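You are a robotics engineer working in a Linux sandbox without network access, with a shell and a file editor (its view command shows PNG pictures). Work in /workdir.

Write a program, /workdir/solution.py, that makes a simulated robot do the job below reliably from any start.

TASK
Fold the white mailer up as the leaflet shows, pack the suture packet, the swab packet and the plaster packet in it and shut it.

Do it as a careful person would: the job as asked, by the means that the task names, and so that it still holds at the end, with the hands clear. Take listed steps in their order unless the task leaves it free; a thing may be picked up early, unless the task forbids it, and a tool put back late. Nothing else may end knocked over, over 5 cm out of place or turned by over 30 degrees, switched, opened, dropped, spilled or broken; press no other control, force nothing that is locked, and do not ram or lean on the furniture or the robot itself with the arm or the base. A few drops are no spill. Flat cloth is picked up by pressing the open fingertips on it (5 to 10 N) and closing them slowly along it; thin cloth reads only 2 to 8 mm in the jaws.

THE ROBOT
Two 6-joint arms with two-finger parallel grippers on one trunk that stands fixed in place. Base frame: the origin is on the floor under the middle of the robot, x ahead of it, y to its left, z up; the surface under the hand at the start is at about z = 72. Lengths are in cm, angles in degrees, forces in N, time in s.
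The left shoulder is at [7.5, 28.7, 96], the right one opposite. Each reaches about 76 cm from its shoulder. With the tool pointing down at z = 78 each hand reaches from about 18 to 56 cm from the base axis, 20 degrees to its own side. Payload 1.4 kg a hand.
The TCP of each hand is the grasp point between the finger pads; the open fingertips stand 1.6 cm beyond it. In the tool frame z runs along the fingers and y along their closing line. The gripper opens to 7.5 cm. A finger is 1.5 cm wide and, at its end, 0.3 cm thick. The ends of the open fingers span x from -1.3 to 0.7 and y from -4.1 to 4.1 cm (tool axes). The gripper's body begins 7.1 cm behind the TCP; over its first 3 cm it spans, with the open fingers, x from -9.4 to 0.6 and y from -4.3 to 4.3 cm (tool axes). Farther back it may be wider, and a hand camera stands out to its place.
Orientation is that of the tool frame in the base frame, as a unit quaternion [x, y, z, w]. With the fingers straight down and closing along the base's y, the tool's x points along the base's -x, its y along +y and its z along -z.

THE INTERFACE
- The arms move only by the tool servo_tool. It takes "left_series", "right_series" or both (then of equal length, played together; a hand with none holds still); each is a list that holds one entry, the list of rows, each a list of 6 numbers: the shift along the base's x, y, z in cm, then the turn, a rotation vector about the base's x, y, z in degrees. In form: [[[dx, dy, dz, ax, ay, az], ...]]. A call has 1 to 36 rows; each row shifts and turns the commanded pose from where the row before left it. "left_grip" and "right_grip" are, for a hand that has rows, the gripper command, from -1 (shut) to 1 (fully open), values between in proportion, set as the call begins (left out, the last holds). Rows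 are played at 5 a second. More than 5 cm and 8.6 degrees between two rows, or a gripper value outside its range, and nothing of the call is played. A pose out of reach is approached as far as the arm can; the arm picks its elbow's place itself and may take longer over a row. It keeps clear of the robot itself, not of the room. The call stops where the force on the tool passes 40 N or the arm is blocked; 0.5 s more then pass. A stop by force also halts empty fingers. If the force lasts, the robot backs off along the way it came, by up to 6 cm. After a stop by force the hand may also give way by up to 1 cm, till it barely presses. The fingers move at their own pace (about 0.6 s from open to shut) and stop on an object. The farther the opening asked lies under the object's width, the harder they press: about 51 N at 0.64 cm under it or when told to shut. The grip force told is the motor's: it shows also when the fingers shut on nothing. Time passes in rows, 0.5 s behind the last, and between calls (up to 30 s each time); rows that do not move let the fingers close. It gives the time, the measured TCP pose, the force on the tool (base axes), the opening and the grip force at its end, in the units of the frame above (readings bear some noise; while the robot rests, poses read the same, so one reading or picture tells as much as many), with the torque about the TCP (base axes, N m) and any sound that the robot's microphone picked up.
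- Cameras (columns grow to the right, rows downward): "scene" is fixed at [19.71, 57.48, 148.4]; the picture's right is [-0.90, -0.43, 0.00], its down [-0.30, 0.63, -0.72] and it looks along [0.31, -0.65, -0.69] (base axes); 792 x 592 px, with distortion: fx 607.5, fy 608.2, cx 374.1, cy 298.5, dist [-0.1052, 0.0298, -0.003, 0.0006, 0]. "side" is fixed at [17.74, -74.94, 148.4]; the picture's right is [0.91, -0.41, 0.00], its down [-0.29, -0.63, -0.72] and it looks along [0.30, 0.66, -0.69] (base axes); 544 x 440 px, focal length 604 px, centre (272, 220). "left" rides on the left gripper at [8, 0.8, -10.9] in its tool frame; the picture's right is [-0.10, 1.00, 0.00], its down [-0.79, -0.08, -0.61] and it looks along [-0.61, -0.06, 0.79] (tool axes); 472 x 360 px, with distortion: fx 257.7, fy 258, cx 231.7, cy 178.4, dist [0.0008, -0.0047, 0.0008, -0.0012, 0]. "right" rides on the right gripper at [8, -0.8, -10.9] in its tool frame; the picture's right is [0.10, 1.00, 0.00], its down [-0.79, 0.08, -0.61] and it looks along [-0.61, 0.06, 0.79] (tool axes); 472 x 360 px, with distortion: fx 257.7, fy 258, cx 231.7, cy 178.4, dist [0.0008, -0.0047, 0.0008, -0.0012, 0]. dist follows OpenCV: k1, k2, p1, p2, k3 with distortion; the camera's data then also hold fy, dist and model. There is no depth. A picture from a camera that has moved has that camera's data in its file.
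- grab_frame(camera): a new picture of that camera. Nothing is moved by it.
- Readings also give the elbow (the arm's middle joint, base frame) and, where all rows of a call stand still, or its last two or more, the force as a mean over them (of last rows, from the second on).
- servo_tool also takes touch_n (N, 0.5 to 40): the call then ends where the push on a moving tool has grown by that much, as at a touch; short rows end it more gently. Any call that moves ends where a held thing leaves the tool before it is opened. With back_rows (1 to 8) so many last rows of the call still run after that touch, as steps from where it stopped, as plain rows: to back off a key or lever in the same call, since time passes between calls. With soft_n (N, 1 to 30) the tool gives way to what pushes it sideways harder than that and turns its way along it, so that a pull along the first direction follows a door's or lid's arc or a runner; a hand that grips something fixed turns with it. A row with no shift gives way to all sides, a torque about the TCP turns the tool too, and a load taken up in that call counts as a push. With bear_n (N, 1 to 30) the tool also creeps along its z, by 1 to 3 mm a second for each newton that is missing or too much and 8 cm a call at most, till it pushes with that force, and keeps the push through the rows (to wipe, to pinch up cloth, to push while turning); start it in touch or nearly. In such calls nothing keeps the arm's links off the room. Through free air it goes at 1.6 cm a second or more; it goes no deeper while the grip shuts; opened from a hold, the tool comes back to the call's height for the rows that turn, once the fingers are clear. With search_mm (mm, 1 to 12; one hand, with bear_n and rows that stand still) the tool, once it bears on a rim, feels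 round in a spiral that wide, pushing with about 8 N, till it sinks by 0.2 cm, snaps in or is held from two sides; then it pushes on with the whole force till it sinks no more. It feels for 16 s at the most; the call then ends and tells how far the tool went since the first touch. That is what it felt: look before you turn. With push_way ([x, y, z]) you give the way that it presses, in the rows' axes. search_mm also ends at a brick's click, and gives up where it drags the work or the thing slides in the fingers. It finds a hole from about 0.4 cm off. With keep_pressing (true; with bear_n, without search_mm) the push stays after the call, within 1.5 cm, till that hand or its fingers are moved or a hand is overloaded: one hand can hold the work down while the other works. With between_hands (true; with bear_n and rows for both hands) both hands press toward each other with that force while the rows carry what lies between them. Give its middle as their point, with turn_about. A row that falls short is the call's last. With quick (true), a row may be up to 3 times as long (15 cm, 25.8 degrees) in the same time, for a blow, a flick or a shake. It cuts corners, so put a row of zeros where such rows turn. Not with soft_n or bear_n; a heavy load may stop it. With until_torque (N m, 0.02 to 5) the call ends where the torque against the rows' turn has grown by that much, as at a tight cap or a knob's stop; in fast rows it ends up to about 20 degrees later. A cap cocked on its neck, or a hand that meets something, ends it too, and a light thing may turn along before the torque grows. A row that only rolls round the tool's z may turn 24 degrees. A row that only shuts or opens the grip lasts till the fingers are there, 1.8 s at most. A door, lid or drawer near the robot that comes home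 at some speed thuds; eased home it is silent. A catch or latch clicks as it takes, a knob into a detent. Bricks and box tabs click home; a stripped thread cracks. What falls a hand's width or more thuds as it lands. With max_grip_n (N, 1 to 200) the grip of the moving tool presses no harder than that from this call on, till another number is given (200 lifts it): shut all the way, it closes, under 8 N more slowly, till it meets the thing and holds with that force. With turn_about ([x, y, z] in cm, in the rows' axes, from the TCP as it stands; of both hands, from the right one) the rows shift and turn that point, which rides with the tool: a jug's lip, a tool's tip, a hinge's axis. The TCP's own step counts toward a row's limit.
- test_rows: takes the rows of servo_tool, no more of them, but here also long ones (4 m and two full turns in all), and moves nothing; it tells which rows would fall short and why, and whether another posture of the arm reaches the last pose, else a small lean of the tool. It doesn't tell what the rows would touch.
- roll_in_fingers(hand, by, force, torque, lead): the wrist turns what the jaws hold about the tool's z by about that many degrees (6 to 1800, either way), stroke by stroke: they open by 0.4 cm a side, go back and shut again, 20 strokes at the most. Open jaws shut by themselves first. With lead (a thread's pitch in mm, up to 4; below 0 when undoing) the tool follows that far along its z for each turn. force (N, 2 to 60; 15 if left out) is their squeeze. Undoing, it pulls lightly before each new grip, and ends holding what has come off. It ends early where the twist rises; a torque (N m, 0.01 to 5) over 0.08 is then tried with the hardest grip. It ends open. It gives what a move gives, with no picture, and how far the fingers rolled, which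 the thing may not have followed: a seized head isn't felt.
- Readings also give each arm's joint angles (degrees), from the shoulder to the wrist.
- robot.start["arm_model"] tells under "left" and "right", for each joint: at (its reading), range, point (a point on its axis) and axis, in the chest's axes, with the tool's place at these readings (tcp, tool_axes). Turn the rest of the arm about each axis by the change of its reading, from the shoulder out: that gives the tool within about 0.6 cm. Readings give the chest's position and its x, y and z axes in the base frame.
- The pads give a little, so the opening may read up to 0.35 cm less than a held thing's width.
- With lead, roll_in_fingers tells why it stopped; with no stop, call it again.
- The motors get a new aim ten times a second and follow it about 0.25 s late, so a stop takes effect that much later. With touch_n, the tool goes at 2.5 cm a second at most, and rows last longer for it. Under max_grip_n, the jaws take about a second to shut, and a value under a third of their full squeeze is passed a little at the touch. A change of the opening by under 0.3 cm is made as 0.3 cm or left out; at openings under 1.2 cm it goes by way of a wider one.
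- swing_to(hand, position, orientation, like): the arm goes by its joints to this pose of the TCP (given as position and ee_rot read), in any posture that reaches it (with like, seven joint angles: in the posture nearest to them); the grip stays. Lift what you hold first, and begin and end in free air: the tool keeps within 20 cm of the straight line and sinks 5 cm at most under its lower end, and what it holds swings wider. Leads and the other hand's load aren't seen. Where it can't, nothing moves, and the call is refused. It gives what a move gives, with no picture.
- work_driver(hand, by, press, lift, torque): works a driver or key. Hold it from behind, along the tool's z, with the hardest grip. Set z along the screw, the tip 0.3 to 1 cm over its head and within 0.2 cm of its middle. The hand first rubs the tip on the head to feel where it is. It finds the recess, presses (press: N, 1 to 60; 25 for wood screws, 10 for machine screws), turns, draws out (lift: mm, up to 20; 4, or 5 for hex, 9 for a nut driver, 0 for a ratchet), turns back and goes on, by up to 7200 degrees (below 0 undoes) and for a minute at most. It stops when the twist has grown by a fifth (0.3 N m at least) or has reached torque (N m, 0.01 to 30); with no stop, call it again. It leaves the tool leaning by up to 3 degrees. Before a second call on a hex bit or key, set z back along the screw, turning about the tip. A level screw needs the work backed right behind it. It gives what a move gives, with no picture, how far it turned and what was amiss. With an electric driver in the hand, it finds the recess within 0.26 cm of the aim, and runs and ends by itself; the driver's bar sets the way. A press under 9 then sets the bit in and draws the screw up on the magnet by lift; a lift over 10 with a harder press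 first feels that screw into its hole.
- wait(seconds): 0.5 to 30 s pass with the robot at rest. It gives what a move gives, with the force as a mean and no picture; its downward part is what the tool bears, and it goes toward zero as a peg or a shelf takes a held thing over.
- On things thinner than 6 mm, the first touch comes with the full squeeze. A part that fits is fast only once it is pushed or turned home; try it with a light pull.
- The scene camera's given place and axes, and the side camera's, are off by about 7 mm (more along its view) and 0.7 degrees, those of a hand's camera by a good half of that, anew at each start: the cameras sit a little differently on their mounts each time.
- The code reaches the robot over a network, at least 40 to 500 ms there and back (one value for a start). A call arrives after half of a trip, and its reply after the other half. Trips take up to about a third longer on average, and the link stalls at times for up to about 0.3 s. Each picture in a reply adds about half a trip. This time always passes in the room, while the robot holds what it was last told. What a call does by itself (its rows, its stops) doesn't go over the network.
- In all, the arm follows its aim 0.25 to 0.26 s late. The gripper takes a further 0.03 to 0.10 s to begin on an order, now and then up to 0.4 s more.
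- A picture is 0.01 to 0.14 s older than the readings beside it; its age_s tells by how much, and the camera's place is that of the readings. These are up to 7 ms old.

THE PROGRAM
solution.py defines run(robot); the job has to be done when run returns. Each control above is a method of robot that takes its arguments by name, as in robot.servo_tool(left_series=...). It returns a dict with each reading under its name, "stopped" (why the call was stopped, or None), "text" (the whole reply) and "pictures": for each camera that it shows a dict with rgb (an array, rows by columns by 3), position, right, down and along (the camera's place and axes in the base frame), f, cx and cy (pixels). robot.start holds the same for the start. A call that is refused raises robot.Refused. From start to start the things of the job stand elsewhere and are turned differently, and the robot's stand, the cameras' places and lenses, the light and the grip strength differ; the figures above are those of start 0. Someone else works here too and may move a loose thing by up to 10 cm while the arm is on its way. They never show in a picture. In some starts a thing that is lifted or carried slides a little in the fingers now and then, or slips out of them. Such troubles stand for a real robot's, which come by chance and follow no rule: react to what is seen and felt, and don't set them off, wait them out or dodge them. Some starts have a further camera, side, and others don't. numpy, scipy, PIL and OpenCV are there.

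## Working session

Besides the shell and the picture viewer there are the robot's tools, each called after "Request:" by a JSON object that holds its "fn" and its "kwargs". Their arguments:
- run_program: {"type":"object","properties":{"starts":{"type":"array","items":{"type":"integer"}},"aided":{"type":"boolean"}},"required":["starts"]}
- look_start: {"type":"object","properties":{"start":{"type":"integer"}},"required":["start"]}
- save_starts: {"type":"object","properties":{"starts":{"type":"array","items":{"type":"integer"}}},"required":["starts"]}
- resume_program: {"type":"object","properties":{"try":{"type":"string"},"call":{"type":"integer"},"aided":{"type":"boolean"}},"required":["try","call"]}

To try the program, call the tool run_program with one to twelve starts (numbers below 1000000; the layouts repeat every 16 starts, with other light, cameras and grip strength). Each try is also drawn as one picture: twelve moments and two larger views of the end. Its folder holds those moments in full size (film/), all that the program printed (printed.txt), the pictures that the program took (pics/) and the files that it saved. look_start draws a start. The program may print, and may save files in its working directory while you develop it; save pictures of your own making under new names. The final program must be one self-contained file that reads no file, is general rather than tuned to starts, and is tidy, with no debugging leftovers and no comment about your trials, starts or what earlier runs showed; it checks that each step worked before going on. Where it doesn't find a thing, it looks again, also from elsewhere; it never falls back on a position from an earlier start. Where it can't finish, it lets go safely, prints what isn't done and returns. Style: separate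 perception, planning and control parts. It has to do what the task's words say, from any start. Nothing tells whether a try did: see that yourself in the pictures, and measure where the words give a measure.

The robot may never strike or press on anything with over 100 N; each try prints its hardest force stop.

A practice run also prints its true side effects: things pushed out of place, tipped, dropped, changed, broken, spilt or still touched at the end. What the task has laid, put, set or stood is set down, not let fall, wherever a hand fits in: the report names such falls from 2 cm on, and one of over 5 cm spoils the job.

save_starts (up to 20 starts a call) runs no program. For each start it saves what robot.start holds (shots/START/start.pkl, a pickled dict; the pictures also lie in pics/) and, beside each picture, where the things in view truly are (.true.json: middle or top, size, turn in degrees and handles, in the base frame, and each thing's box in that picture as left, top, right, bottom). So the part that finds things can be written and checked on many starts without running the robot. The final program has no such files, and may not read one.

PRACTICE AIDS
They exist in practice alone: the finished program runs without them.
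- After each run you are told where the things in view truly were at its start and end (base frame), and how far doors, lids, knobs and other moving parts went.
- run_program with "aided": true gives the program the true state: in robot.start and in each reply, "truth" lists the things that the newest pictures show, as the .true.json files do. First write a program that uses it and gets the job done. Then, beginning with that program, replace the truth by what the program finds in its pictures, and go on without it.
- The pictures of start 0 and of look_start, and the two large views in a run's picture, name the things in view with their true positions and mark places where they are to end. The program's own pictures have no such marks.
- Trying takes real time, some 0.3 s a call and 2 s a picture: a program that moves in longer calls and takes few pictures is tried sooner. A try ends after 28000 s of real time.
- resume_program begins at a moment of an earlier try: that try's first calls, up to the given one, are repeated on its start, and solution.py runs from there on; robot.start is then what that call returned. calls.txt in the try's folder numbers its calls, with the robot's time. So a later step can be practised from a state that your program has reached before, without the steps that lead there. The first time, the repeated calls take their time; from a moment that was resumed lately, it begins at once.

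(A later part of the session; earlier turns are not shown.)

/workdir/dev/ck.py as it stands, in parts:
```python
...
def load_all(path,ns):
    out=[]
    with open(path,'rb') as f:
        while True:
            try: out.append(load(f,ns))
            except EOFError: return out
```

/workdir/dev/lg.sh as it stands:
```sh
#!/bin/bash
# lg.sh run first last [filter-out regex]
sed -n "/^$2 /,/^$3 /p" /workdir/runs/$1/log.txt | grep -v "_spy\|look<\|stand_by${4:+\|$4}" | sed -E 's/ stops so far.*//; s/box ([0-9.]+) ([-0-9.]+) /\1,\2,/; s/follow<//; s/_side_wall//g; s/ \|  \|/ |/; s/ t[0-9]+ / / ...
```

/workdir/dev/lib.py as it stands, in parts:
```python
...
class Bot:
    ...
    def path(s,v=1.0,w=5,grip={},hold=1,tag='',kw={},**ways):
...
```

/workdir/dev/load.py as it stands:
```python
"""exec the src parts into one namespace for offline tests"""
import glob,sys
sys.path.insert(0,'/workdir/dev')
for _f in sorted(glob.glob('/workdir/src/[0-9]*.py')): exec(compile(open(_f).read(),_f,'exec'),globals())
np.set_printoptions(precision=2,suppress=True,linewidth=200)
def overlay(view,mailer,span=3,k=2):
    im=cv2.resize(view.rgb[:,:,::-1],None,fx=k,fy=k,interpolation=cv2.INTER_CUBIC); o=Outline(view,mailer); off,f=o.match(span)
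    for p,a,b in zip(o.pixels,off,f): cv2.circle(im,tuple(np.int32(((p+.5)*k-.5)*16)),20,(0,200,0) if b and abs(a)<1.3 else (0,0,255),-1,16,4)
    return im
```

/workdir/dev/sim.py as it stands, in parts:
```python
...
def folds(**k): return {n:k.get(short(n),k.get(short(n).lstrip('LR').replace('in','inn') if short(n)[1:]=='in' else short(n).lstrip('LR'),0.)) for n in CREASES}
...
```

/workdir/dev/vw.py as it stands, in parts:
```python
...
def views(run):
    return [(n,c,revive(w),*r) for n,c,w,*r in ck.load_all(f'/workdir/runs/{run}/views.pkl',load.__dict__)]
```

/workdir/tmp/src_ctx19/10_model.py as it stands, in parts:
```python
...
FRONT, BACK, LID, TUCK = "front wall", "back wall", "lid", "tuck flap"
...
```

```bash
cd /workdir; cat tmp/rp.py; cd tmp; python3 rp.py 056; cd ..; W=150 dev/lg.sh 056_start85 228 275 'swing' | head -60
```

```text
import re,glob,sys
for run in sorted(sum([glob.glob(f'/workdir/runs/{a}_*') for a in sys.argv[1:]],[])):
    f={}; L=[l for l in open(run+'/log.txt')]; hist=[]; k=0
    for i,l in enumerate(L):
        if 'MARK' in l or 'SEEN' in l or not l[0].isdigit(): continue
        before=dict(f)
        for a,v in re.findall(r'(\w+)=(-?\d+)',l): f[a]=int(v)
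        m=re.search(r'\| ([lr]) \[\s*([-\d.]+)\s+([-\d.]+)\s+([-\d.]+)\s*\] F\[\s*(-?\d+)\s+(-?\d+)\s+(-?\d+)\] op([\d.]+)(?: g(\d+))?',l)
        if m and 3.1<float(m[8])<3.7 and int(m[7])<-21 and 8.5<float(m[3])<10.5:
            S=m[1].upper(); rest=''
            for j in range(i+1,min(i+40,len(L))):
                if 'click' in L[j]: rest=f'click+{j-i} x{L[j].count("click")}'; break
                if re.search(r'op3\.[2-5] g1\d',L[j]) or 'MARK' in L[j]: break
            print(run[-11:],l.split()[0],S,f"f{f.get('front')} b{f.get('back')} out{f.get(S+'out')} top {before.get(S+'top')}->{f.get(S+'top')} in {before.get(S+'in')}->{f.get(S+'in')} v{m[3]} z{m[4]} F{m[5]},{m[6]},{m[7]} g{m[9]}",rest)
056_start81 300 R f88 b88 out86 top 24->78 in 96->58 v9.4 z2.8 F0,-2,-25 g12 click+9 x2
056_start81 344 L f88 b88 out86 top 25->78 in 96->57 v9.6 z2.6 F0,0,-25 g12 click+11 x2
056_start82 272 R f91 b86 out86 top 20->74 in 101->65 v9.7 z2.8 F5,-8,-29 g14 click+10 x2
056_start82 318 L f89 b88 out86 top 20->76 in 101->62 v9.2 z3. F5,-8,-29 g15 
056_start82 345 L f89 b88 out85 top 74->81 in 55->48 v9.2 z2.9 F5,-2,-29 g15 click+10 x2
056_start83 266 R f91 b85 out87 top 28->82 in 94->55 v9.6 z2.9 F3,-6,-26 g14 click+13 x2
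056_start83 315 L f86 b87 out90 top 13->13 in 109->118 v9.2 z3. F6,-3,-31 g15 
056_start83 346 L f86 b87 out87 top 55->68 in 92->79 v9.5 z2.8 F5,-3,-32 g17 
056_start83 369 L f86 b87 out90 top 74->91 in 80->64 v9.3 z2.5 F6,-6,-35 g20 
056_start83 413 L f89 b87 out89 top 81->95 in 99->86 v9.3 z2.8 F5,-4,-30 g14 
056_start84 370 R f91 b87 out88 top 66->90 in 59->44 v9.4 z2.9 F0,1,-25 g12 click+12 x2
056_start84 431 L f89 b87 out86 top 21->77 in 100->59 v9.1 z2.8 F-1,-4,-26 g14 click+15 x2
056_start86 320 R f89 b86 out84 top 31->64 in 92->64 v9.6 z3.2 F1,0,-24 g15 
056_start86 345 R f89 b86 out84 top 60->65 in 70->62 v9.6 z3.2 F5,-2,-29 g18 click+26 x2
056_start86 372 R f89 b86 out89 top 82->95 in 97->85 v9.4 z3. F4,-3,-30 g14 
056_start86 410 L f87 b86 out88 top 42->92 in 80->46 v9.6 z3.1 F2,-6,-29 g16 click+15 x2
056_start87 298 R f92 b91 out88 top 89->98 in 39->32 v9.4 z2.9 F3,-2,-28 g12 click+11 x2
056_start87 345 L f87 b87 out86 top 21->76 in 100->60 v9.2 z2.8 F0,-2,-25 g13 click+12 x2
056_start88 387 R f88 b90 out86 top 29->80 in 91->53 v9.3 z3. F0,0,-24 g12 click+14 x2
056_start88 437 L f86 b87 out86 top 20->74 in 101->60 v9.6 z2.9 F1,-2,-25 g12 
056_start88 467 L f88 b87 out90 top 82->95 in 98->85 v9.5 z2.6 F4,-2,-30 g14 
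056_start89 265 R f90 b90 out86 top 26->77 in 95->58 v9.4 z2.9 F1,-1,-24 g12 click+13 x2
056_start89 314 L f88 b87 out86 top 22->76 in 98->58 v9.4 z2.8 F-1,-1,-24 g12 click+17 x2
056_start90 278 R f89 b89 out86 top 26->78 in 95->55 v9.6 z2.9 F0,0,-24 g12 click+10 x2
056_start90 323 L f87 b87 out86 top 22->74 in 100->59 v9.4 z2.8 F0,-2,-25 g12 click+15 x2
056_start92 316 R f90 b87 out87 top 25->79 in 96->57 v9.1 z3.4 F0,-2,-24 g12 click+12 x2
056_start92 374 L f87 b87 out87 top 23->80 in 98->58 v9.5 z2.9 F3,-5,-29 g14 click+16 x2
228 SEEN 2v 0.5s 0.87/750 d -0.06 -0.00 0.3 Lin12+4 Rin11-10 
228 MARK locking a side wall
228 MARK raising a side wall
230 approach 42.4,0.2,-1 | l [-1.2 3.5 1.7] F[0 0 -2] op0.0
231 pin 42.4,0.2,-1 | l [-1.2 3.5 0.5] F[2 -1 -21] op0.0
233 approach 42.4,0.2,-1 | r [-1.3 25. 2.2] F[1 1 -2] op3.2
234 lift 42.4,0.2,-1 | Rout=5 Rtop=3 Rin=24 | r [-2.1 18.4 1.3] F[-1 -1 -2] op3.2
235 lift 42.4,0.2,-1 | Rout=13 Rtop=6 Rin=29 | r [-1.8 18. 3.3] F[-1 -1 1] op0.2 g39
236 lift 42.5,0.2,-1 | Rout=67 Rtop=4 Rin=23 | r [-2. 12.1 9. ] F[3 -3 1] op0.3 g14
237 lift 42.5,0.2,-1 | Rout=34 Rtop=2 Rin=20 | r [-1.9 17.4 6.9] F[-1 1 -2] op4.0
238 lift 42.5,0.2,-1 | Rout=30 | r [-1.3 21.1 11.4] F[0 0 3] op4.0
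240 unpin 42.5,0.2,-1 | l [-1.2 3.3 12.8] F[1 1 1] op0.0
243 SEEN 2v 2.0s 0.90/771 d -0.10 -0.02 0.4 
247 approach 42.5,0.2,-1 | r [-0.2 4.1 1.9] F[0 1 -1] op0.0
248 pin 42.5,0.2,-1 | r [-0.3 4.2 0.3] F[1 0 -18] op0.0
249 approach 42.5,0.2,-1 | l [-5.9 9.4 7.5] F[2 0 -3] op6.1
250 draw_front_wall 42.5,0.2,-1 | front=82 Lfe=73 | l [-4.1 9.6 6.3] F[2 1 -8] op6.1
251 draw_front_wall 42.5,0.2,-1 | front=93 Rfe=88 | l [-3.3 9.4 6.2] F[1 -1 -15] op6.0
252 unpin 42.5,0.2,-1 | r [0.1 4.1 12.4] F[1 0 1] op0.0
255 push_along 42.5,0.2,0 | back=76 | r [11.9 6.5 16.5] F[0 0 2] op0.0
256 push_along 42.4,0.2,-1 | back=88 lid=5 | r [6.7 6.3 17.6] F[-2 0 2] op0.0
257 hold_ears 42.4,0.2,-1 | Lfe=71 Lwing=-7 | l [-0.3 9.5 6.3] F[3 -1 -19] op6.0
258 push_along 42.3,0.2,-1 | lid=1 Lwing=-2 | r [11.1 17.1 17.4] F[6 2 1] op0.0
260 SEEN 1v 0.7s 0.79/347 d 0.07 -0.02 -0.3 Rin20+6 
261 hold_ears 42.4,0.2,-1 | back=85 | l [-0.5 9.6 6.3] F[-7 -3 -14] op6.5
262 SEEN 1v 0.7s 0.81/394 d -0.09 -0.17 -0.1 Rin20+12 
263 hold_ears 42.2,0.1,0 | Lbe=73 | l [-0.2 9.9 6.2] F[-6 -2 -14] op6.8
264 SEEN 1v 0.7s 0.89/326 d 0.10 -0.11 -0.5 
265 hold_ears 42.2,0.1,0 | l [-0.2 9.9 6.2] F[-7 -2 -13] op6.8
266 SEEN 1v 0.8s 0.88/320 d -0.01 -0.06 -0.3 
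267 hold_ears 42.3,0.1,0 | front=87 back=78 | l [-0.8 9.9 6.3] F[-6 -1 -15] op6.8
268 SEEN 1v 0.7s 0.88/317 d -0.11 0.05 -0.2 
269 lift_off_ears 42.2,0.1,0 | front=80 | l [-0.7 9.9 8.9] F[1 0 2] op6.8
270 SEEN 1v 0.4s 0.87/320 d 0.04 0.06 -0.2 
272 approach 42.2,0.1,0 | Rout=22 | r [0. 3.9 1.8] F[0 1 -3] op0.0
273 pin 42.2,0.1,0 | r [-0.1 4.2 0.2] F[0 0 -20] op0.0
274 approach 42.2,0.1,0 | l [-4.7 9.6 7.6] F[3 1 -2] op6.1
275 draw_front_wall 42.2,0.1,0 | front=90 Lfe=66 | l [-3.2 9.9 6.1] F[2 1 -7] op6.1
```

```bash
cd /workdir/tmp; python3 rp.py 055 | grep " R " | cut -c5-100; cat > ms.py <<'E'
import sys,glob; sys.path.insert(0,'/workdir/dev')
import load,ck
from load import *
for d in sorted(glob.glob(f'/workdir/runs/{sys.argv[1]}_start*')):
    V=ck.load_all(d+'/views.pkl',vars(load)); out=[]
    for a,b in zip(V,V[1:]):
        if a[6].get(FRONT)==87 and a[3] is not None and len(out)<9: out.append(f"{a[3].folds[FRONT]:.0f}{b[4].folds[FRONT]-a[3].folds[FRONT]:+.1f},{a[3].folds[BACK]:.0f}{b[4].folds[BACK]-a[3].folds[BACK]:+.1f}")
    print(d[-2:],*out)
E
python3 ms.py 056
```

```text
start64 423 R f89 b87 out86 top 22->66 in 99->69 v9.8 z3.1 F2,-3,-25 g14 click+18 x2
start64 441 R f82 b87 out90 top 78->84 in 102->96 v9.7 z3. F6,-5,-30 g15 
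start65 274 R f89 b91 out87 top 22->69 in 99->67 v9.4 z3.1 F-2,-2,-23 g12 
start65 294 R f81 b88 out85 top 40->40 in 90->90 v9.5 z3.1 F7,-5,-36 g22 
start65 314 R f81 b86 out85 top 18->18 in 110->110 v9.5 z2.8 F5,-5,-38 g21 
start65 412 R f90 b87 out84 top 56->61 in 75->68 v9.7 z3.2 F2,-3,-30 g14 
start65 614 R f90 b90 out84 top 22->24 in 108->106 v9.5 z3.2 F4,-6,-34 g19 
start65 800 R f86 b90 out83 top 39->42 in 92->87 v9.7 z3.2 F5,-3,-31 g14 
start66 475 R f86 b88 out87 top 24->67 in 98->66 v9.6 z3.1 F-1,0,-24 g13 
start66 501 R f79 b88 out85 top 47->53 in 82->74 v9.6 z3.1 F7,-3,-33 g15 
start66 523 R f79 b88 out85 top 30->36 in 95->91 v9.6 z3. F7,-6,-34 g18 
start66 576 R f87 b89 out83 top 48->48 in 82->82 v9.8 z3.2 F5,-5,-39 g52 
start66 596 R f87 b89 out83 top 46->51 in 84->78 v9.8 z3. F4,-4,-30 g18 
start66 624 R f85 b89 out83 top 38->43 in 92->86 v9.8 z3.1 F7,-6,-35 g18 
start70 303 R f89 b86 out86 top 24->77 in 97->58 v9.5 z3.1 F2,-5,-27 g15 click+6 x2
start72 353 R f91 b85 out86 top 22->75 in 99->58 v9.6 z2.9 F2,-1,-25 g11 click+6 x2
start73 488 R f87 b87 out86 top 23->77 in 98->57 v9.7 z2.8 F1,0,-24 g12 click+21 x2
start73 510 R f87 b87 out89 top 81->95 in 98->85 v9.5 z2.7 F4,-4,-30 g16 
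start75 257 R f90 b88 out87 top 21->78 in 100->60 v9.4 z2.8 F1,-5,-28 g14 click+6 x2
start76 303 R f89 b87 out87 top 21->78 in 99->60 v9.2 z3.2 F0,-4,-24 g13 click+6 x2
start77 520 R f88 b86 out86 top 27->79 in 94->54 v9.7 z3. F0,0,-23 g11 click+23 x2
start77 544 R f84 b86 out89 top 81->93 in 98->88 v9.5 z2.9 F6,-5,-31 g16 
start78 302 R f88 b90 out87 top 21->73 in 100->62 v9.6 z3. F0,0,-24 g11 click+25 x2
start78 328 R f83 b90 out89 top 82->94 in 98->86 v9.5 z2.9 F4,-6,-32 g14 
start79 311 R f90 b87 out87 top 27->80 in 93->55 v9.7 z3. F3,-2,-26 g13 click+15 x2
81 92+2.4,88-0.6 88-0.1,87-0.6
82 92+0.0,90-0.7 90+0.4,86-0.3 90+0.1,86-0.4
83 91+1.6,89+0.1 89+0.0,85+0.4
84 92-1.0,89+0.8 91+1.9,84-0.3 91-1.7,85-0.5 91-1.4,85-0.2 91-1.8,85-0.0 92-1.5,90-2.5 91-1.3,87-1.2
85 93+0.9,88-0.4 91+2.3,85-0.4 91+0.2,84+0.9 90+0.6,84+1.2 87-0.1,78-0.3 92+0.4,90-1.1 91+0.8,86-0.2 91+0.7,84+0.3 90+0.5,82+0.0
86 92-0.7,88-0.5 91-0.0,86+0.4 86-0.1,75-0.2 92-0.2,90-0.0 89+0.8,86+0.5
87 92-1.9,88-0.6 91+3.1,86-1.8 85-0.4,77+0.2 92-2.2,90-0.8
88 91+0.3,89-2.5 88-0.1,88-1.7
89 91+0.7,90-2.6 90+0.6,88-1.6
90 90-0.9,88-0.5
92 92-1.6,89-0.1 91-0.3,86-0.0 84-0.7,77+0.2 92-1.4,90-1.2 91-0.3,87-0.8 90-0.6,86-0.5
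94
```

```bash
cd /workdir; W=150 dev/lg.sh 056_start86 545 640 'swing' | grep -v "MARK\|grip<"
```

```text
545 let_go_of 41.1,0.0,-2 | r [1.1 15.7 12.1] F[1 2 2] op4.2
548 SEEN 2v 0.8s 0.86/730 d -0.02 -0.09 -0.3 
550 approach 41.1,0.0,-2 | r [1.1 10. 7.2] F[3 -1 -2] op1.1
551 pin 41.1,0.1,-1 | r [0.6 8.6 6.7] F[4 -4 -19] op1.3 g9
553 approach 41.1,0.1,-1 | l [-1.8 -1.8 20.2] F[4 -3 0] op5.8
554 lower_lid 41.1,0.1,-1 | lid=29 tuck=103 | l [-2.5 -1.5 13.4] F[1 0 -4] op5.8 g1
555 lower_lid 41.1,0.1,-2 | lid=37 tuck=109 | l [-2.8 -1.5 12. ] F[2 -1 -4] op5.4 g1
556 lower_lid 41.1,0.2,-2 | lid=39 tuck=113 | l [-3. -1.6 11.3] F[-3 1 -3] op5.0 g1
557 lower_lid 41.1,0.2,-2 | lid=41 tuck=122 | l [-2.6 -1.8 10.8] F[-2 0 -4] op4.5 g2
558 lower_lid 41.1,0.2,-1 | lid=47 tuck=128 | l [-2.8 -1.8 9.6] F[-2 0 -3] op4.3 g2
559 lower_lid 41.1,0.2,-1 | lid=62 tuck=126 | l [-3.4 -1.7 8.2] F[-3 1 -3] op4.3 g4
560 lower_lid 41.1,0.2,-1 | lid=70 | l [-3.8 -1.7 7.5] F[1 -3 -9] op4.4 g7
561 lower_lid 41.1,0.2,-1 | l [-3.8 -1.6 7.4] F[2 -3 -11] op4.4 g8
562 lower_lid 41.1,0.2,-1 | lid=76 tuck=106 | l [0.5 -1.7 8.1] F[-6 2 -2] op5.4 g1
563 lower_lid 41.1,0.2,-1 | tuck=101 | l [1.4 -1.5 7.8] F[0 -1 -4] op7.0 g1
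564 let_go_of 40.9,0.6,-0 | lid=84 tuck=95 | r [1.1 8.9 6.7] F[0 -2 -3] op1.2 g3
565 let_go_of 40.5,0.6,-0 | lid=87 tuck=93 | r [0.8 9. 6.7] F[-2 2 -1] op2.7
566 let_go_of 40.5,0.6,-0 | r [1. 9. 7.] F[0 2 -1] op4.2
567 let_go_of 40.5,0.6,-0 | r [1.3 16. 11.8] F[0 1 3] op4.2
569 press_lid_home 40.5,0.6,-0 | lid=91 tuck=88 | l [0.9 -1.5 6.8] F[2 -5 -19] op7.0
570 press_lid_home 40.4,0.6,-0 | l [0.5 -2. 16.6] F[0 0 3] op7.0
573 SEEN 2v 0.7s 0.83/678 d 0.16 -0.16 -0.6 
576 approach 40.4,0.6,-0 | l [-5.2 4.8 6.5] F[5 -3 -15] op5.0
578 slide 40.7,0.5,1 | l [-5.1 4.6 6.4] F[8 -6 -23] op0.2 g30
579 TROUBLE a hand fell short in row 1 (row 1: the arm can't take that pose from this posture; short by 0.0 cm and 4.0 degrees)
580 back_off 43.0,-0.2,-10 | l [-8.4 3.9 6.7] F[6 -3 -7] op7.5
581 back_off 43.0,-0.2,-10 | l [-8.3 4.8 9.1] F[1 1 3] op7.5
582 back_off 43.0,-0.2,-10 | l [-8.2 4.8 12.6] F[1 0 2] op7.5
586 SEEN 2v 5.9s 0.77/750 d 0.03 -0.03 -0.6 
589 approach 43.0,-0.2,-10 | l [-5.1 4.8 6.6] F[4 -3 -16] op4.9
591 slide 44.4,-1.1,-2 | l [-5.3 4.7 6.3] F[-1 -4 -18] op0.2 g25
593 slide 45.0,-1.6,2 | l [-7.9 5.3 10.6] F[0 -1 2] op5.0
596 SEEN 2v 0.9s 0.74/661 d 0.08 0.30 -0.9 
599 approach 45.0,-1.6,2 | l [-5.4 5.2 6.5] F[5 -6 -17] op4.9
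601 slide 45.2,-1.7,2 | l [-5.3 5.1 6.4] F[-1 -3 -18] op0.2 g24
603 slide 45.7,-2.3,4 | l [-8.2 6.2 10.6] F[0 -2 2] op5.0
606 SEEN 2v 6.8s 0.75/634 d -0.02 0.02 -0.5 
609 approach 45.7,-2.3,4 | l [-5.3 5. 6.5] F[6 -6 -15] op4.9
611 slide 45.8,-2.5,4 | l [-5.4 4.9 6.4] F[0 -2 -16] op0.2 g26
613 slide 45.7,-2.1,4 | l [-8.4 5.7 10.5] F[1 -1 0] op5.0
616 SEEN 2v 9.3s 0.67/621 d 0.05 0.33 -0.1 
619 approach 45.7,-2.1,4 | l [-5.1 5.1 6.5] F[6 -7 -16] op4.9
621 slide 45.9,-2.5,4 | l [-5.4 5. 6.4] F[-1 -2 -15] op0.2 g25
623 slide 45.5,-2.1,5 | l [-8.3 5.9 10.4] F[0 -1 2] op5.0
626 SEEN 2v 8.0s 0.76/677 d -0.04 -0.22 -1.1 Rout90-38 Rin179+6 WRONG 
629 approach 45.5,-2.2,5 | l [-5.3 4.7 6.6] F[4 -5 -15] op4.9
631 slide 45.9,-3.1,3 | l [-5.4 4.6 6.4] F[0 1 -16] op0.2 g28
633 slide 45.2,-1.5,-0 | l [-8.3 4.6 10.3] F[1 0 3] op5.0
636 SEEN 2v 1.9s 0.83/700 d -0.01 0.02 -0.8 Rout90-39 Rin179+8 WRONG 
639 approach 45.2,-1.5,-0 | l [-5.2 4.8 6.6] F[5 -5 -15] op4.9
```

View /workdir/runs/056_start86/film.png

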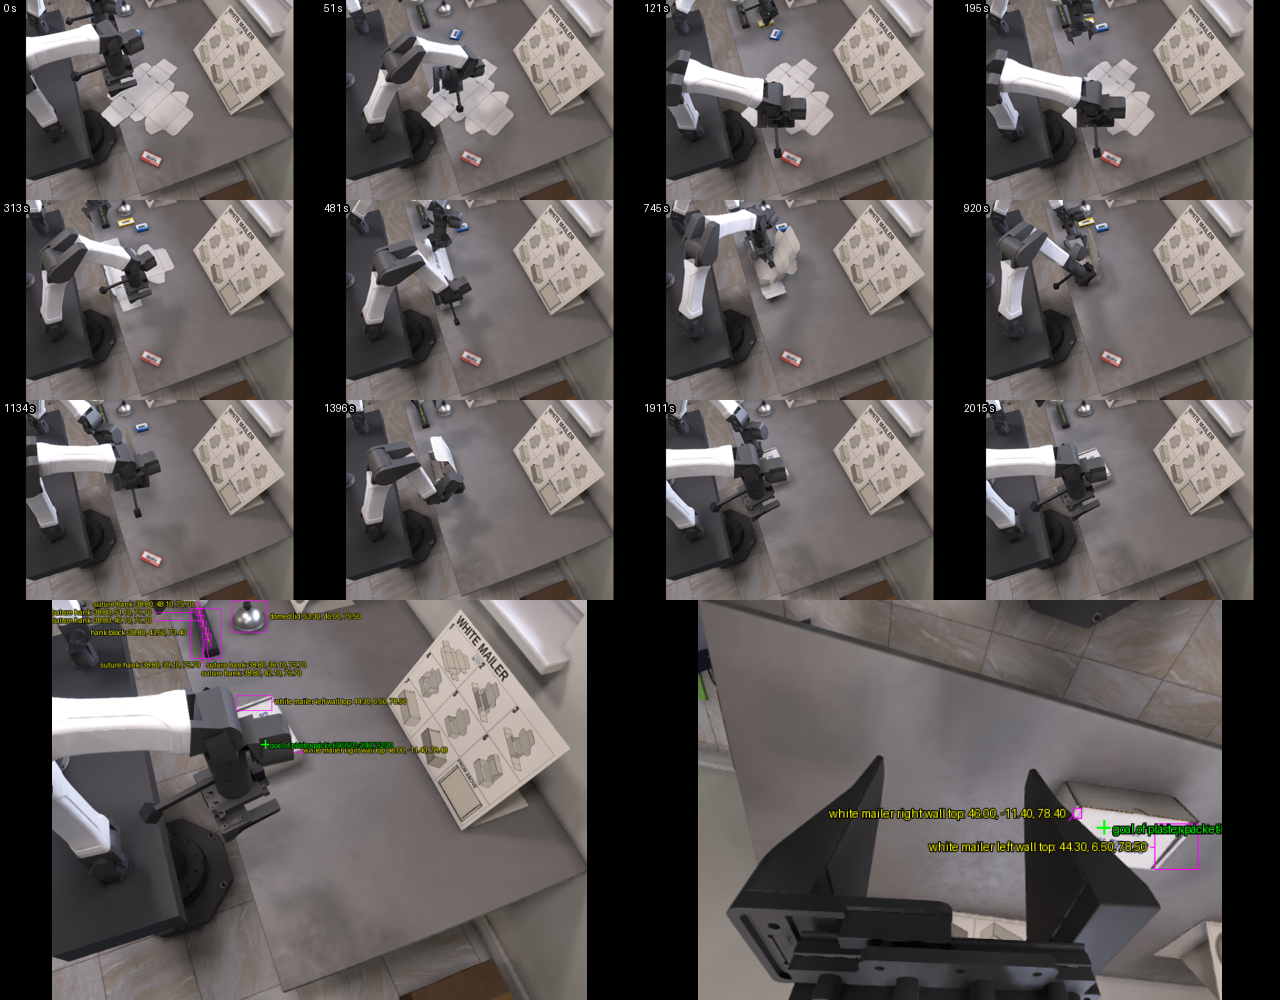

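```bash
cd /workdir/tmp; cat > ms2.py <<'E'
import sys,glob; sys.path.insert(0,'/workdir/dev')
import load,ck
from load import *
for d in sorted(sum([glob.glob(f'/workdir/runs/{a}_start*') for a in sys.argv[1:]],[])):
    V=ck.load_all(d+'/views.pkl',vars(load)); out=[]
    for a,b in zip(V,V[1:]):
        if a[6].get(LID)==91 and b[6].get(LID)!=91 and a[3] is not None: out.append(f'{a[0]}: '+' '.join(f"{n.split()[0]} {a[3].folds[n]:.0f}/{b[4].folds[n]:.1f}" for n in(FRONT,BACK,LID,TUCK))+f' sum {b[4].folds[BACK]+b[4].folds[LID]:.1f}')
    print(d[-11:],*out)
E
python3 ms2.py 056 055; cat ../src/33_track.py
```

```text
055_start64 661: front 89/90.8 back 91/91.0 lid 91/88.3 tuck 88/90.1 sum 179.3
055_start65
055_start66
055_start68
055_start70 499: front 89/90.5 back 91/90.8 lid 91/87.8 tuck 88/82.1 sum 178.6
055_start72
055_start73 745: front 90/92.0 back 91/90.0 lid 6/7.5 tuck 80/79.6 sum 97.5 821: front 89/91.2 back 91/90.5 lid 91/88.5 tuck 88/90.0 sum 179.1
055_start75 476: front 89/91.0 back 91/90.4 lid 92/88.5 tuck 88/90.0 sum 178.9
055_start76 522: front 89/90.6 back 91/90.6 lid 91/88.4 tuck 88/90.3 sum 179.0
055_start77 796: front 89/90.9 back 91/90.7 lid 91/88.6 tuck 88/81.0 sum 179.3
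055_start78 525: front 89/90.6 back 91/90.9 lid 91/88.3 tuck 88/87.0 sum 179.1
055_start79 562: front 89/91.0 back 91/90.6 lid 91/88.6 tuck 88/81.8 sum 179.2
056_start81 504: front 89/90.7 back 91/90.7 lid 91/87.9 tuck 88/80.3 sum 178.5
056_start82 504: front 89/90.9 back 91/90.9 lid 91/89.4 tuck 88/82.5 sum 180.3
056_start83 563: front 89/91.1 back 91/90.7 lid 91/88.8 tuck 88/80.3 sum 179.5
056_start84 616: front 89/90.5 back 91/90.7 lid 91/87.9 tuck 88/78.2 sum 178.6
056_start85
056_start86 573: front 89/90.4 back 91/90.0 lid 91/88.6 tuck 88/50.1 sum 178.6
056_start87 504: front 89/90.7 back 91/90.8 lid 91/88.2 tuck 88/84.3 sum 179.0
056_start88 619: front 89/90.6 back 91/91.0 lid 91/89.0 tuck 88/90.0 sum 180.0
056_start89 479: front 89/90.6 back 91/90.7 lid 91/88.2 tuck 88/87.0 sum 178.9
056_start90 486: front 89/90.7 back 91/90.8 lid 91/88.4 tuck 88/90.0 sum 179.2
056_start92 539: front 89/91.0 back 91/90.7 lid 91/88.6 tuck 88/90.9 sum 179.3
056_start94
# ======================================================================================
# Perception: following the mailer as it is folded
# ======================================================================================

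DIRECTIONS = 24
# How far each kind of crease may stand folded, and in what steps that is searched.
FOLD_RANGES = {"front wall": (120, 3), "back wall": (110, 2), "lid": (100, 2), "tuck flap": (130, 4), "ear": (110, 4),
               "outer wall": (100, 3), "inner wall": (185, 4), "lid wing": (130, 4)}
FLAPS = [name for name in CREASES if not name.endswith("top")]


class Evidence:
    """For each pixel and direction: how much more a view shows an edge there than round about."""

    def __init__(self, view, tolerance):
        slope = np.array(np.gradient(view.grey)[::-1])
        size, angle = np.hypot(*slope), np.arctan2(-slope[1], -slope[0])
        grid = np.float32(np.indices(size.shape)[::-1])
        ahead, behind = (cv2.remap(size, *(grid + way * slope / (size + 1e-6)), cv2.INTER_LINEAR) for way in (1, -1))
        faint = max(2.5 * np.median(size[view.blocked == 0]), 3.5)
        ridges = (size >= ahead) * (size > behind) * size ** 3 / (size ** 3 + faint ** 3) * (view.blocked == 0)
        signed = [ridges * np.maximum(np.cos(angle - way), 0) ** 16 for way in np.arange(DIRECTIONS) * 2 * np.pi / DIRECTIONS]
        either = [one + other for one, other in zip(signed, signed[DIRECTIONS // 2:])]
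        self.view, self.maps = view, []
        for image in np.float32(signed + either):
            near, around = (2.5 * tolerance * cv2.GaussianBlur(image, (0, 0), width) for width in (tolerance, 3 * tolerance))
            self.maps.append(np.minimum(near, 1) - 0.5 * np.minimum(around, 1) - 0.2)
        self.maps = np.array(self.maps) * (view.blocked == 0)

    def score(self, outline, pixels=None):
        """How well the edges of an outline are borne out, at its own pixels or at other sets of them."""
        pixels = outline.pixels if pixels is None else pixels
        way = np.int32(np.rint(np.arctan2(*outline.across.T[::-1]) * DIRECTIONS / 2 / np.pi))
        which = np.where(outline.lit, way % DIRECTIONS, DIRECTIONS + way % (DIRECTIONS // 2))
        shown = self.view.shows(pixels)
        columns, rows = np.moveaxis(np.int32(np.rint(pixels * shown[..., None])), -1, 0)
        return (self.maps[which, rows, columns] * shown) @ outline.weights()


def merit(evidence, mailer):
    return sum(seen.score(Outline(seen.view, mailer, 2)) for seen in evidence)


def search_place(evidence, mailer, reach, step, unsure=()):
    """The mailer moved, within a reach (cm, degrees), to where its edges are borne out best. Near is favoured."""
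    shifts = np.array([(x, y, 0) for x, y in product(steps(-reach[0], reach[0], step[0]), repeat=2)])
    sure, places = ~CARRIED[:, [name in unsure for name in CREASES]].any(1), []
    for turn in steps(-reach[1], reach[1], step[1]):
        total = -6 * np.log1p((shifts ** 2).sum(1) + (turn / 4) ** 2)
        for seen in evidence:
            outline = Outline(seen.view, mailer.moved_to(*mailer.pose + [0, 0, turn]), 2)
            outline.length *= np.where(sure[outline.panel], 1, 0.15)
            total += seen.score(outline, seen.view.project(outline.points + shifts[:, None]))
        places.append((total.max(), *mailer.pose + shifts[total.argmax()] + [0, 0, turn]))
    return mailer.moved_to(*max(places)[1:])


def whole_fold(mailer, flap):
    """A flap's fold. An inner wall shares its bend with the narrow top that it hangs on."""
    return mailer.folds[flap] + (mailer.folds[PANELS[flap].parent] if flap.endswith("inner wall") else 0)


def refolded(mailer, folds):
    for flap, fold in folds.items():
        top = {PANELS[flap].parent: 0.55 * max(fold - 25, 0)} if flap.endswith("inner wall") else {}
        mailer = mailer.with_folds({**top, flap: fold - sum(top.values())})
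    fixed = mailer.fixed_folds()
    held = {wall: np.clip(mailer.folds[wall], 80, 92) for wall in (FRONT, BACK) if fixed}
    return mailer.with_folds({**fixed, **held})


def search_folds(evidence, mailer, flaps, likely, pull, reach=200, coarse=1):
    """The mailer with these flaps at the folds that are borne out best.

    Those of the likely mailers are favoured. A flap may well have sprung back from them, but hardly gone farther.
    """
    def choices(flap):
        most, step = next(limits for kind, limits in FOLD_RANGES.items() if flap.endswith(kind))
        now = whole_fold(mailer, flap)
        return steps(max(now - reach, -3), min(now + reach, most), coarse * step)

    def worth(folds):
        off, beyond = np.linalg.norm(expected - folds, axis=1).min(), (folds - expected.max(0)).max()
        doubt = pull * np.log1p((off / 8) ** 2) + np.interp(beyond, (10, 18), (0, 40))
        return merit(evidence, refolded(mailer, dict(zip(flaps, folds)))) - doubt

    expected = np.array([[whole_fold(one, flap) for flap in flaps] for one in likely])
    return refolded(mailer, dict(zip(flaps, max([*expected, *product(*map(choices, flaps))], key=worth))))


def search_flap(evidence, mailer, flap, likely, pull):
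    """The same for one flap over its whole range. An outer wall is searched together with its inner wall."""
    if not flap.endswith("outer wall"):
        return search_folds(evidence, mailer, [flap], likely, pull)
    pair = [flap, flap.replace("outer", "inner")]
    mailer = search_folds(evidence, mailer, pair, likely, pull, coarse=2.5)
    for each in pair:
        mailer = search_folds(evidence, mailer, [each], likely, pull, reach=12)
    return mailer


def fit_mailer(evidence, mailer, before, stirred):
    """Searches and fits the place and folds of a mailer that is roughly known."""
    def refined(mailer, spans):
        folds = [0 if name in mailer.fixed_folds() else 8 if name in stirred else 3 if mailer.folds[name] > 5 else 1
                 for name in CREASES]
        return fit_edges([seen.view for seen in evidence], mailer, spans, (0.5, 1.5), folds, (0.06, 0.12))

    likely = [mailer, before]
    for flap in sorted(FLAPS, key=lambda flap: "outer" not in flap):
        if flap in stirred and ("outer" in flap or flap not in mailer.fixed_folds()):
            mailer = search_flap(evidence, mailer, flap, likely, 5)
    fit = refined(mailer, (4, 3))
    mailer = fit.mailer
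    for flap in FLAPS if len(evidence) > 1 else ():
        own, carried = np.array(list(PANELS)) == flap, CARRIED[:, CREASES.index(flap)]
        found = min((fit.support[panels].sum() + 3) / (fit.expected[panels].sum() + 1) for panels in (own, carried))
        if flap not in mailer.fixed_folds():
            if found < 0.55:
                mailer = search_flap(evidence, mailer, flap, [mailer], 10)
            elif found < 0.85 and mailer.folds[flap] > 5:
                mailer = search_folds(evidence, mailer, [flap], [mailer], 8, reach=15)
        elif found < 0.4 and "outer" in flap:
            mailer = search_flap(evidence, mailer, flap, [mailer], 10)
    return refined(mailer, (3, 2))


def track_mailer(views, before, stirred):
    """Finds the mailer anew; `stirred` holds the likely folds of the creases that were worked on."""
    guess = before.with_folds({**{name: 0.0 for name, fold in before.folds.items() if fold < 4}, **stirred})
    evidence, fits = [Evidence(view, 1.3) for view in views], []

    def beginnings():
        yield search_place(evidence, guess, (2.1, 6), (0.3, 1.5), stirred), stirred
        yield guess, stirred
        if len(views) > 1:
            rough, loose = [Evidence(view, 3) for view in views], [name for name in FLAPS if guess.folds[name] > 5]
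            far = [search_place(rough, mailer, (13, 36), (0.7, 3)) for mailer in [guess] + [before] * bool(stirred)]
            if guess.folds["back wall"] < 20:
                far += [guess.moved_to(*find_blank(view).mailer.pose) for view in views]
            yield search_place(evidence, max(far, key=partial(merit, rough)), (0.9, 3), (0.3, 1)), [*stirred, *loose]
            yield search_place(evidence, fits[0].mailer, (0.9, 3), (0.3, 1)), [*stirred, *loose]

    for mailer, unsure in beginnings():
        fits.append(fit_mailer(evidence, mailer, before, unsure))
        fits.sort(key=lambda fit: -merit(evidence, fit.mailer))
        if fits[0].share > 0.7:
            break
    return fits[0]
```

```bash
cd /workdir; ls src dev tmp | head -120; wc -l src/*
```

```text
dev:
__pycache__
cal_extract.py
cal_fit.py
ck.py
dry.py
e1.py
e2.py
e3.py
e4.py
e5.py
e6.py
e7.py
e8.py
flatfit.py
gen_cal.py
gen_guard.py
geo.py
hist.py
hooks.py
hooks_old.py
kin.py
kinbot.py
lg.sh
lib.py
load.py
mos.py
peek.py
rect.py
resume.txt
rows.py
seg.sh
sim.py
st.sh
tape.py
views.py
vw.py

src:
00_head.py
10_model.py
20_arm.py
30_see.py
33_track.py
35_table.py
40_plan.py
50_ctl.py
60_moves.py
70_job.py

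tmp:
60_job_clamp.py
60_job_ctx7.py
a.txt
a0.txt
a1.txt
b.txt
c1.py
caldata.pkl
calposes.pkl
draws.py
e_a.py
e_b.py
e_c.py
e_d.py
e_e.py
e_f.py
e_g.py
e_h.py
e_i.py
e_j.py
e_k.py
e_l.py
e_m.py
ea.py
ed1.py
ed2.py
ed20.py
ed21.py
ed22.py
ed23.py
ed24.py
ed25.py
ed30.py
f1.py
guard_in.pkl
h1.py
h2.py
h3.py
jumps.py
k1.py
leaf.png
log.txt
ls.py
m.png
m0.png
m1.png
m2.png
m3.png
mkck.py
ms.py
ms2.py
o1
o1.txt
o2
o2.txt
p1.py
p2.py
p3.py
p4.py
p5.py
p6.py
p7.py
pa.pkl
pb.pkl
pf.py
pk.py
q1.py
q1a.txt
q1b.txt
    77 src/00_head.py
   134 src/10_model.py
   160 src/20_arm.py
   263 src/30_see.py
   149 src/33_track.py
   126 src/35_table.py
   352 src/40_plan.py
   196 src/50_ctl.py
   447 src/60_moves.py
   370 src/70_job.py
  2274 total
```

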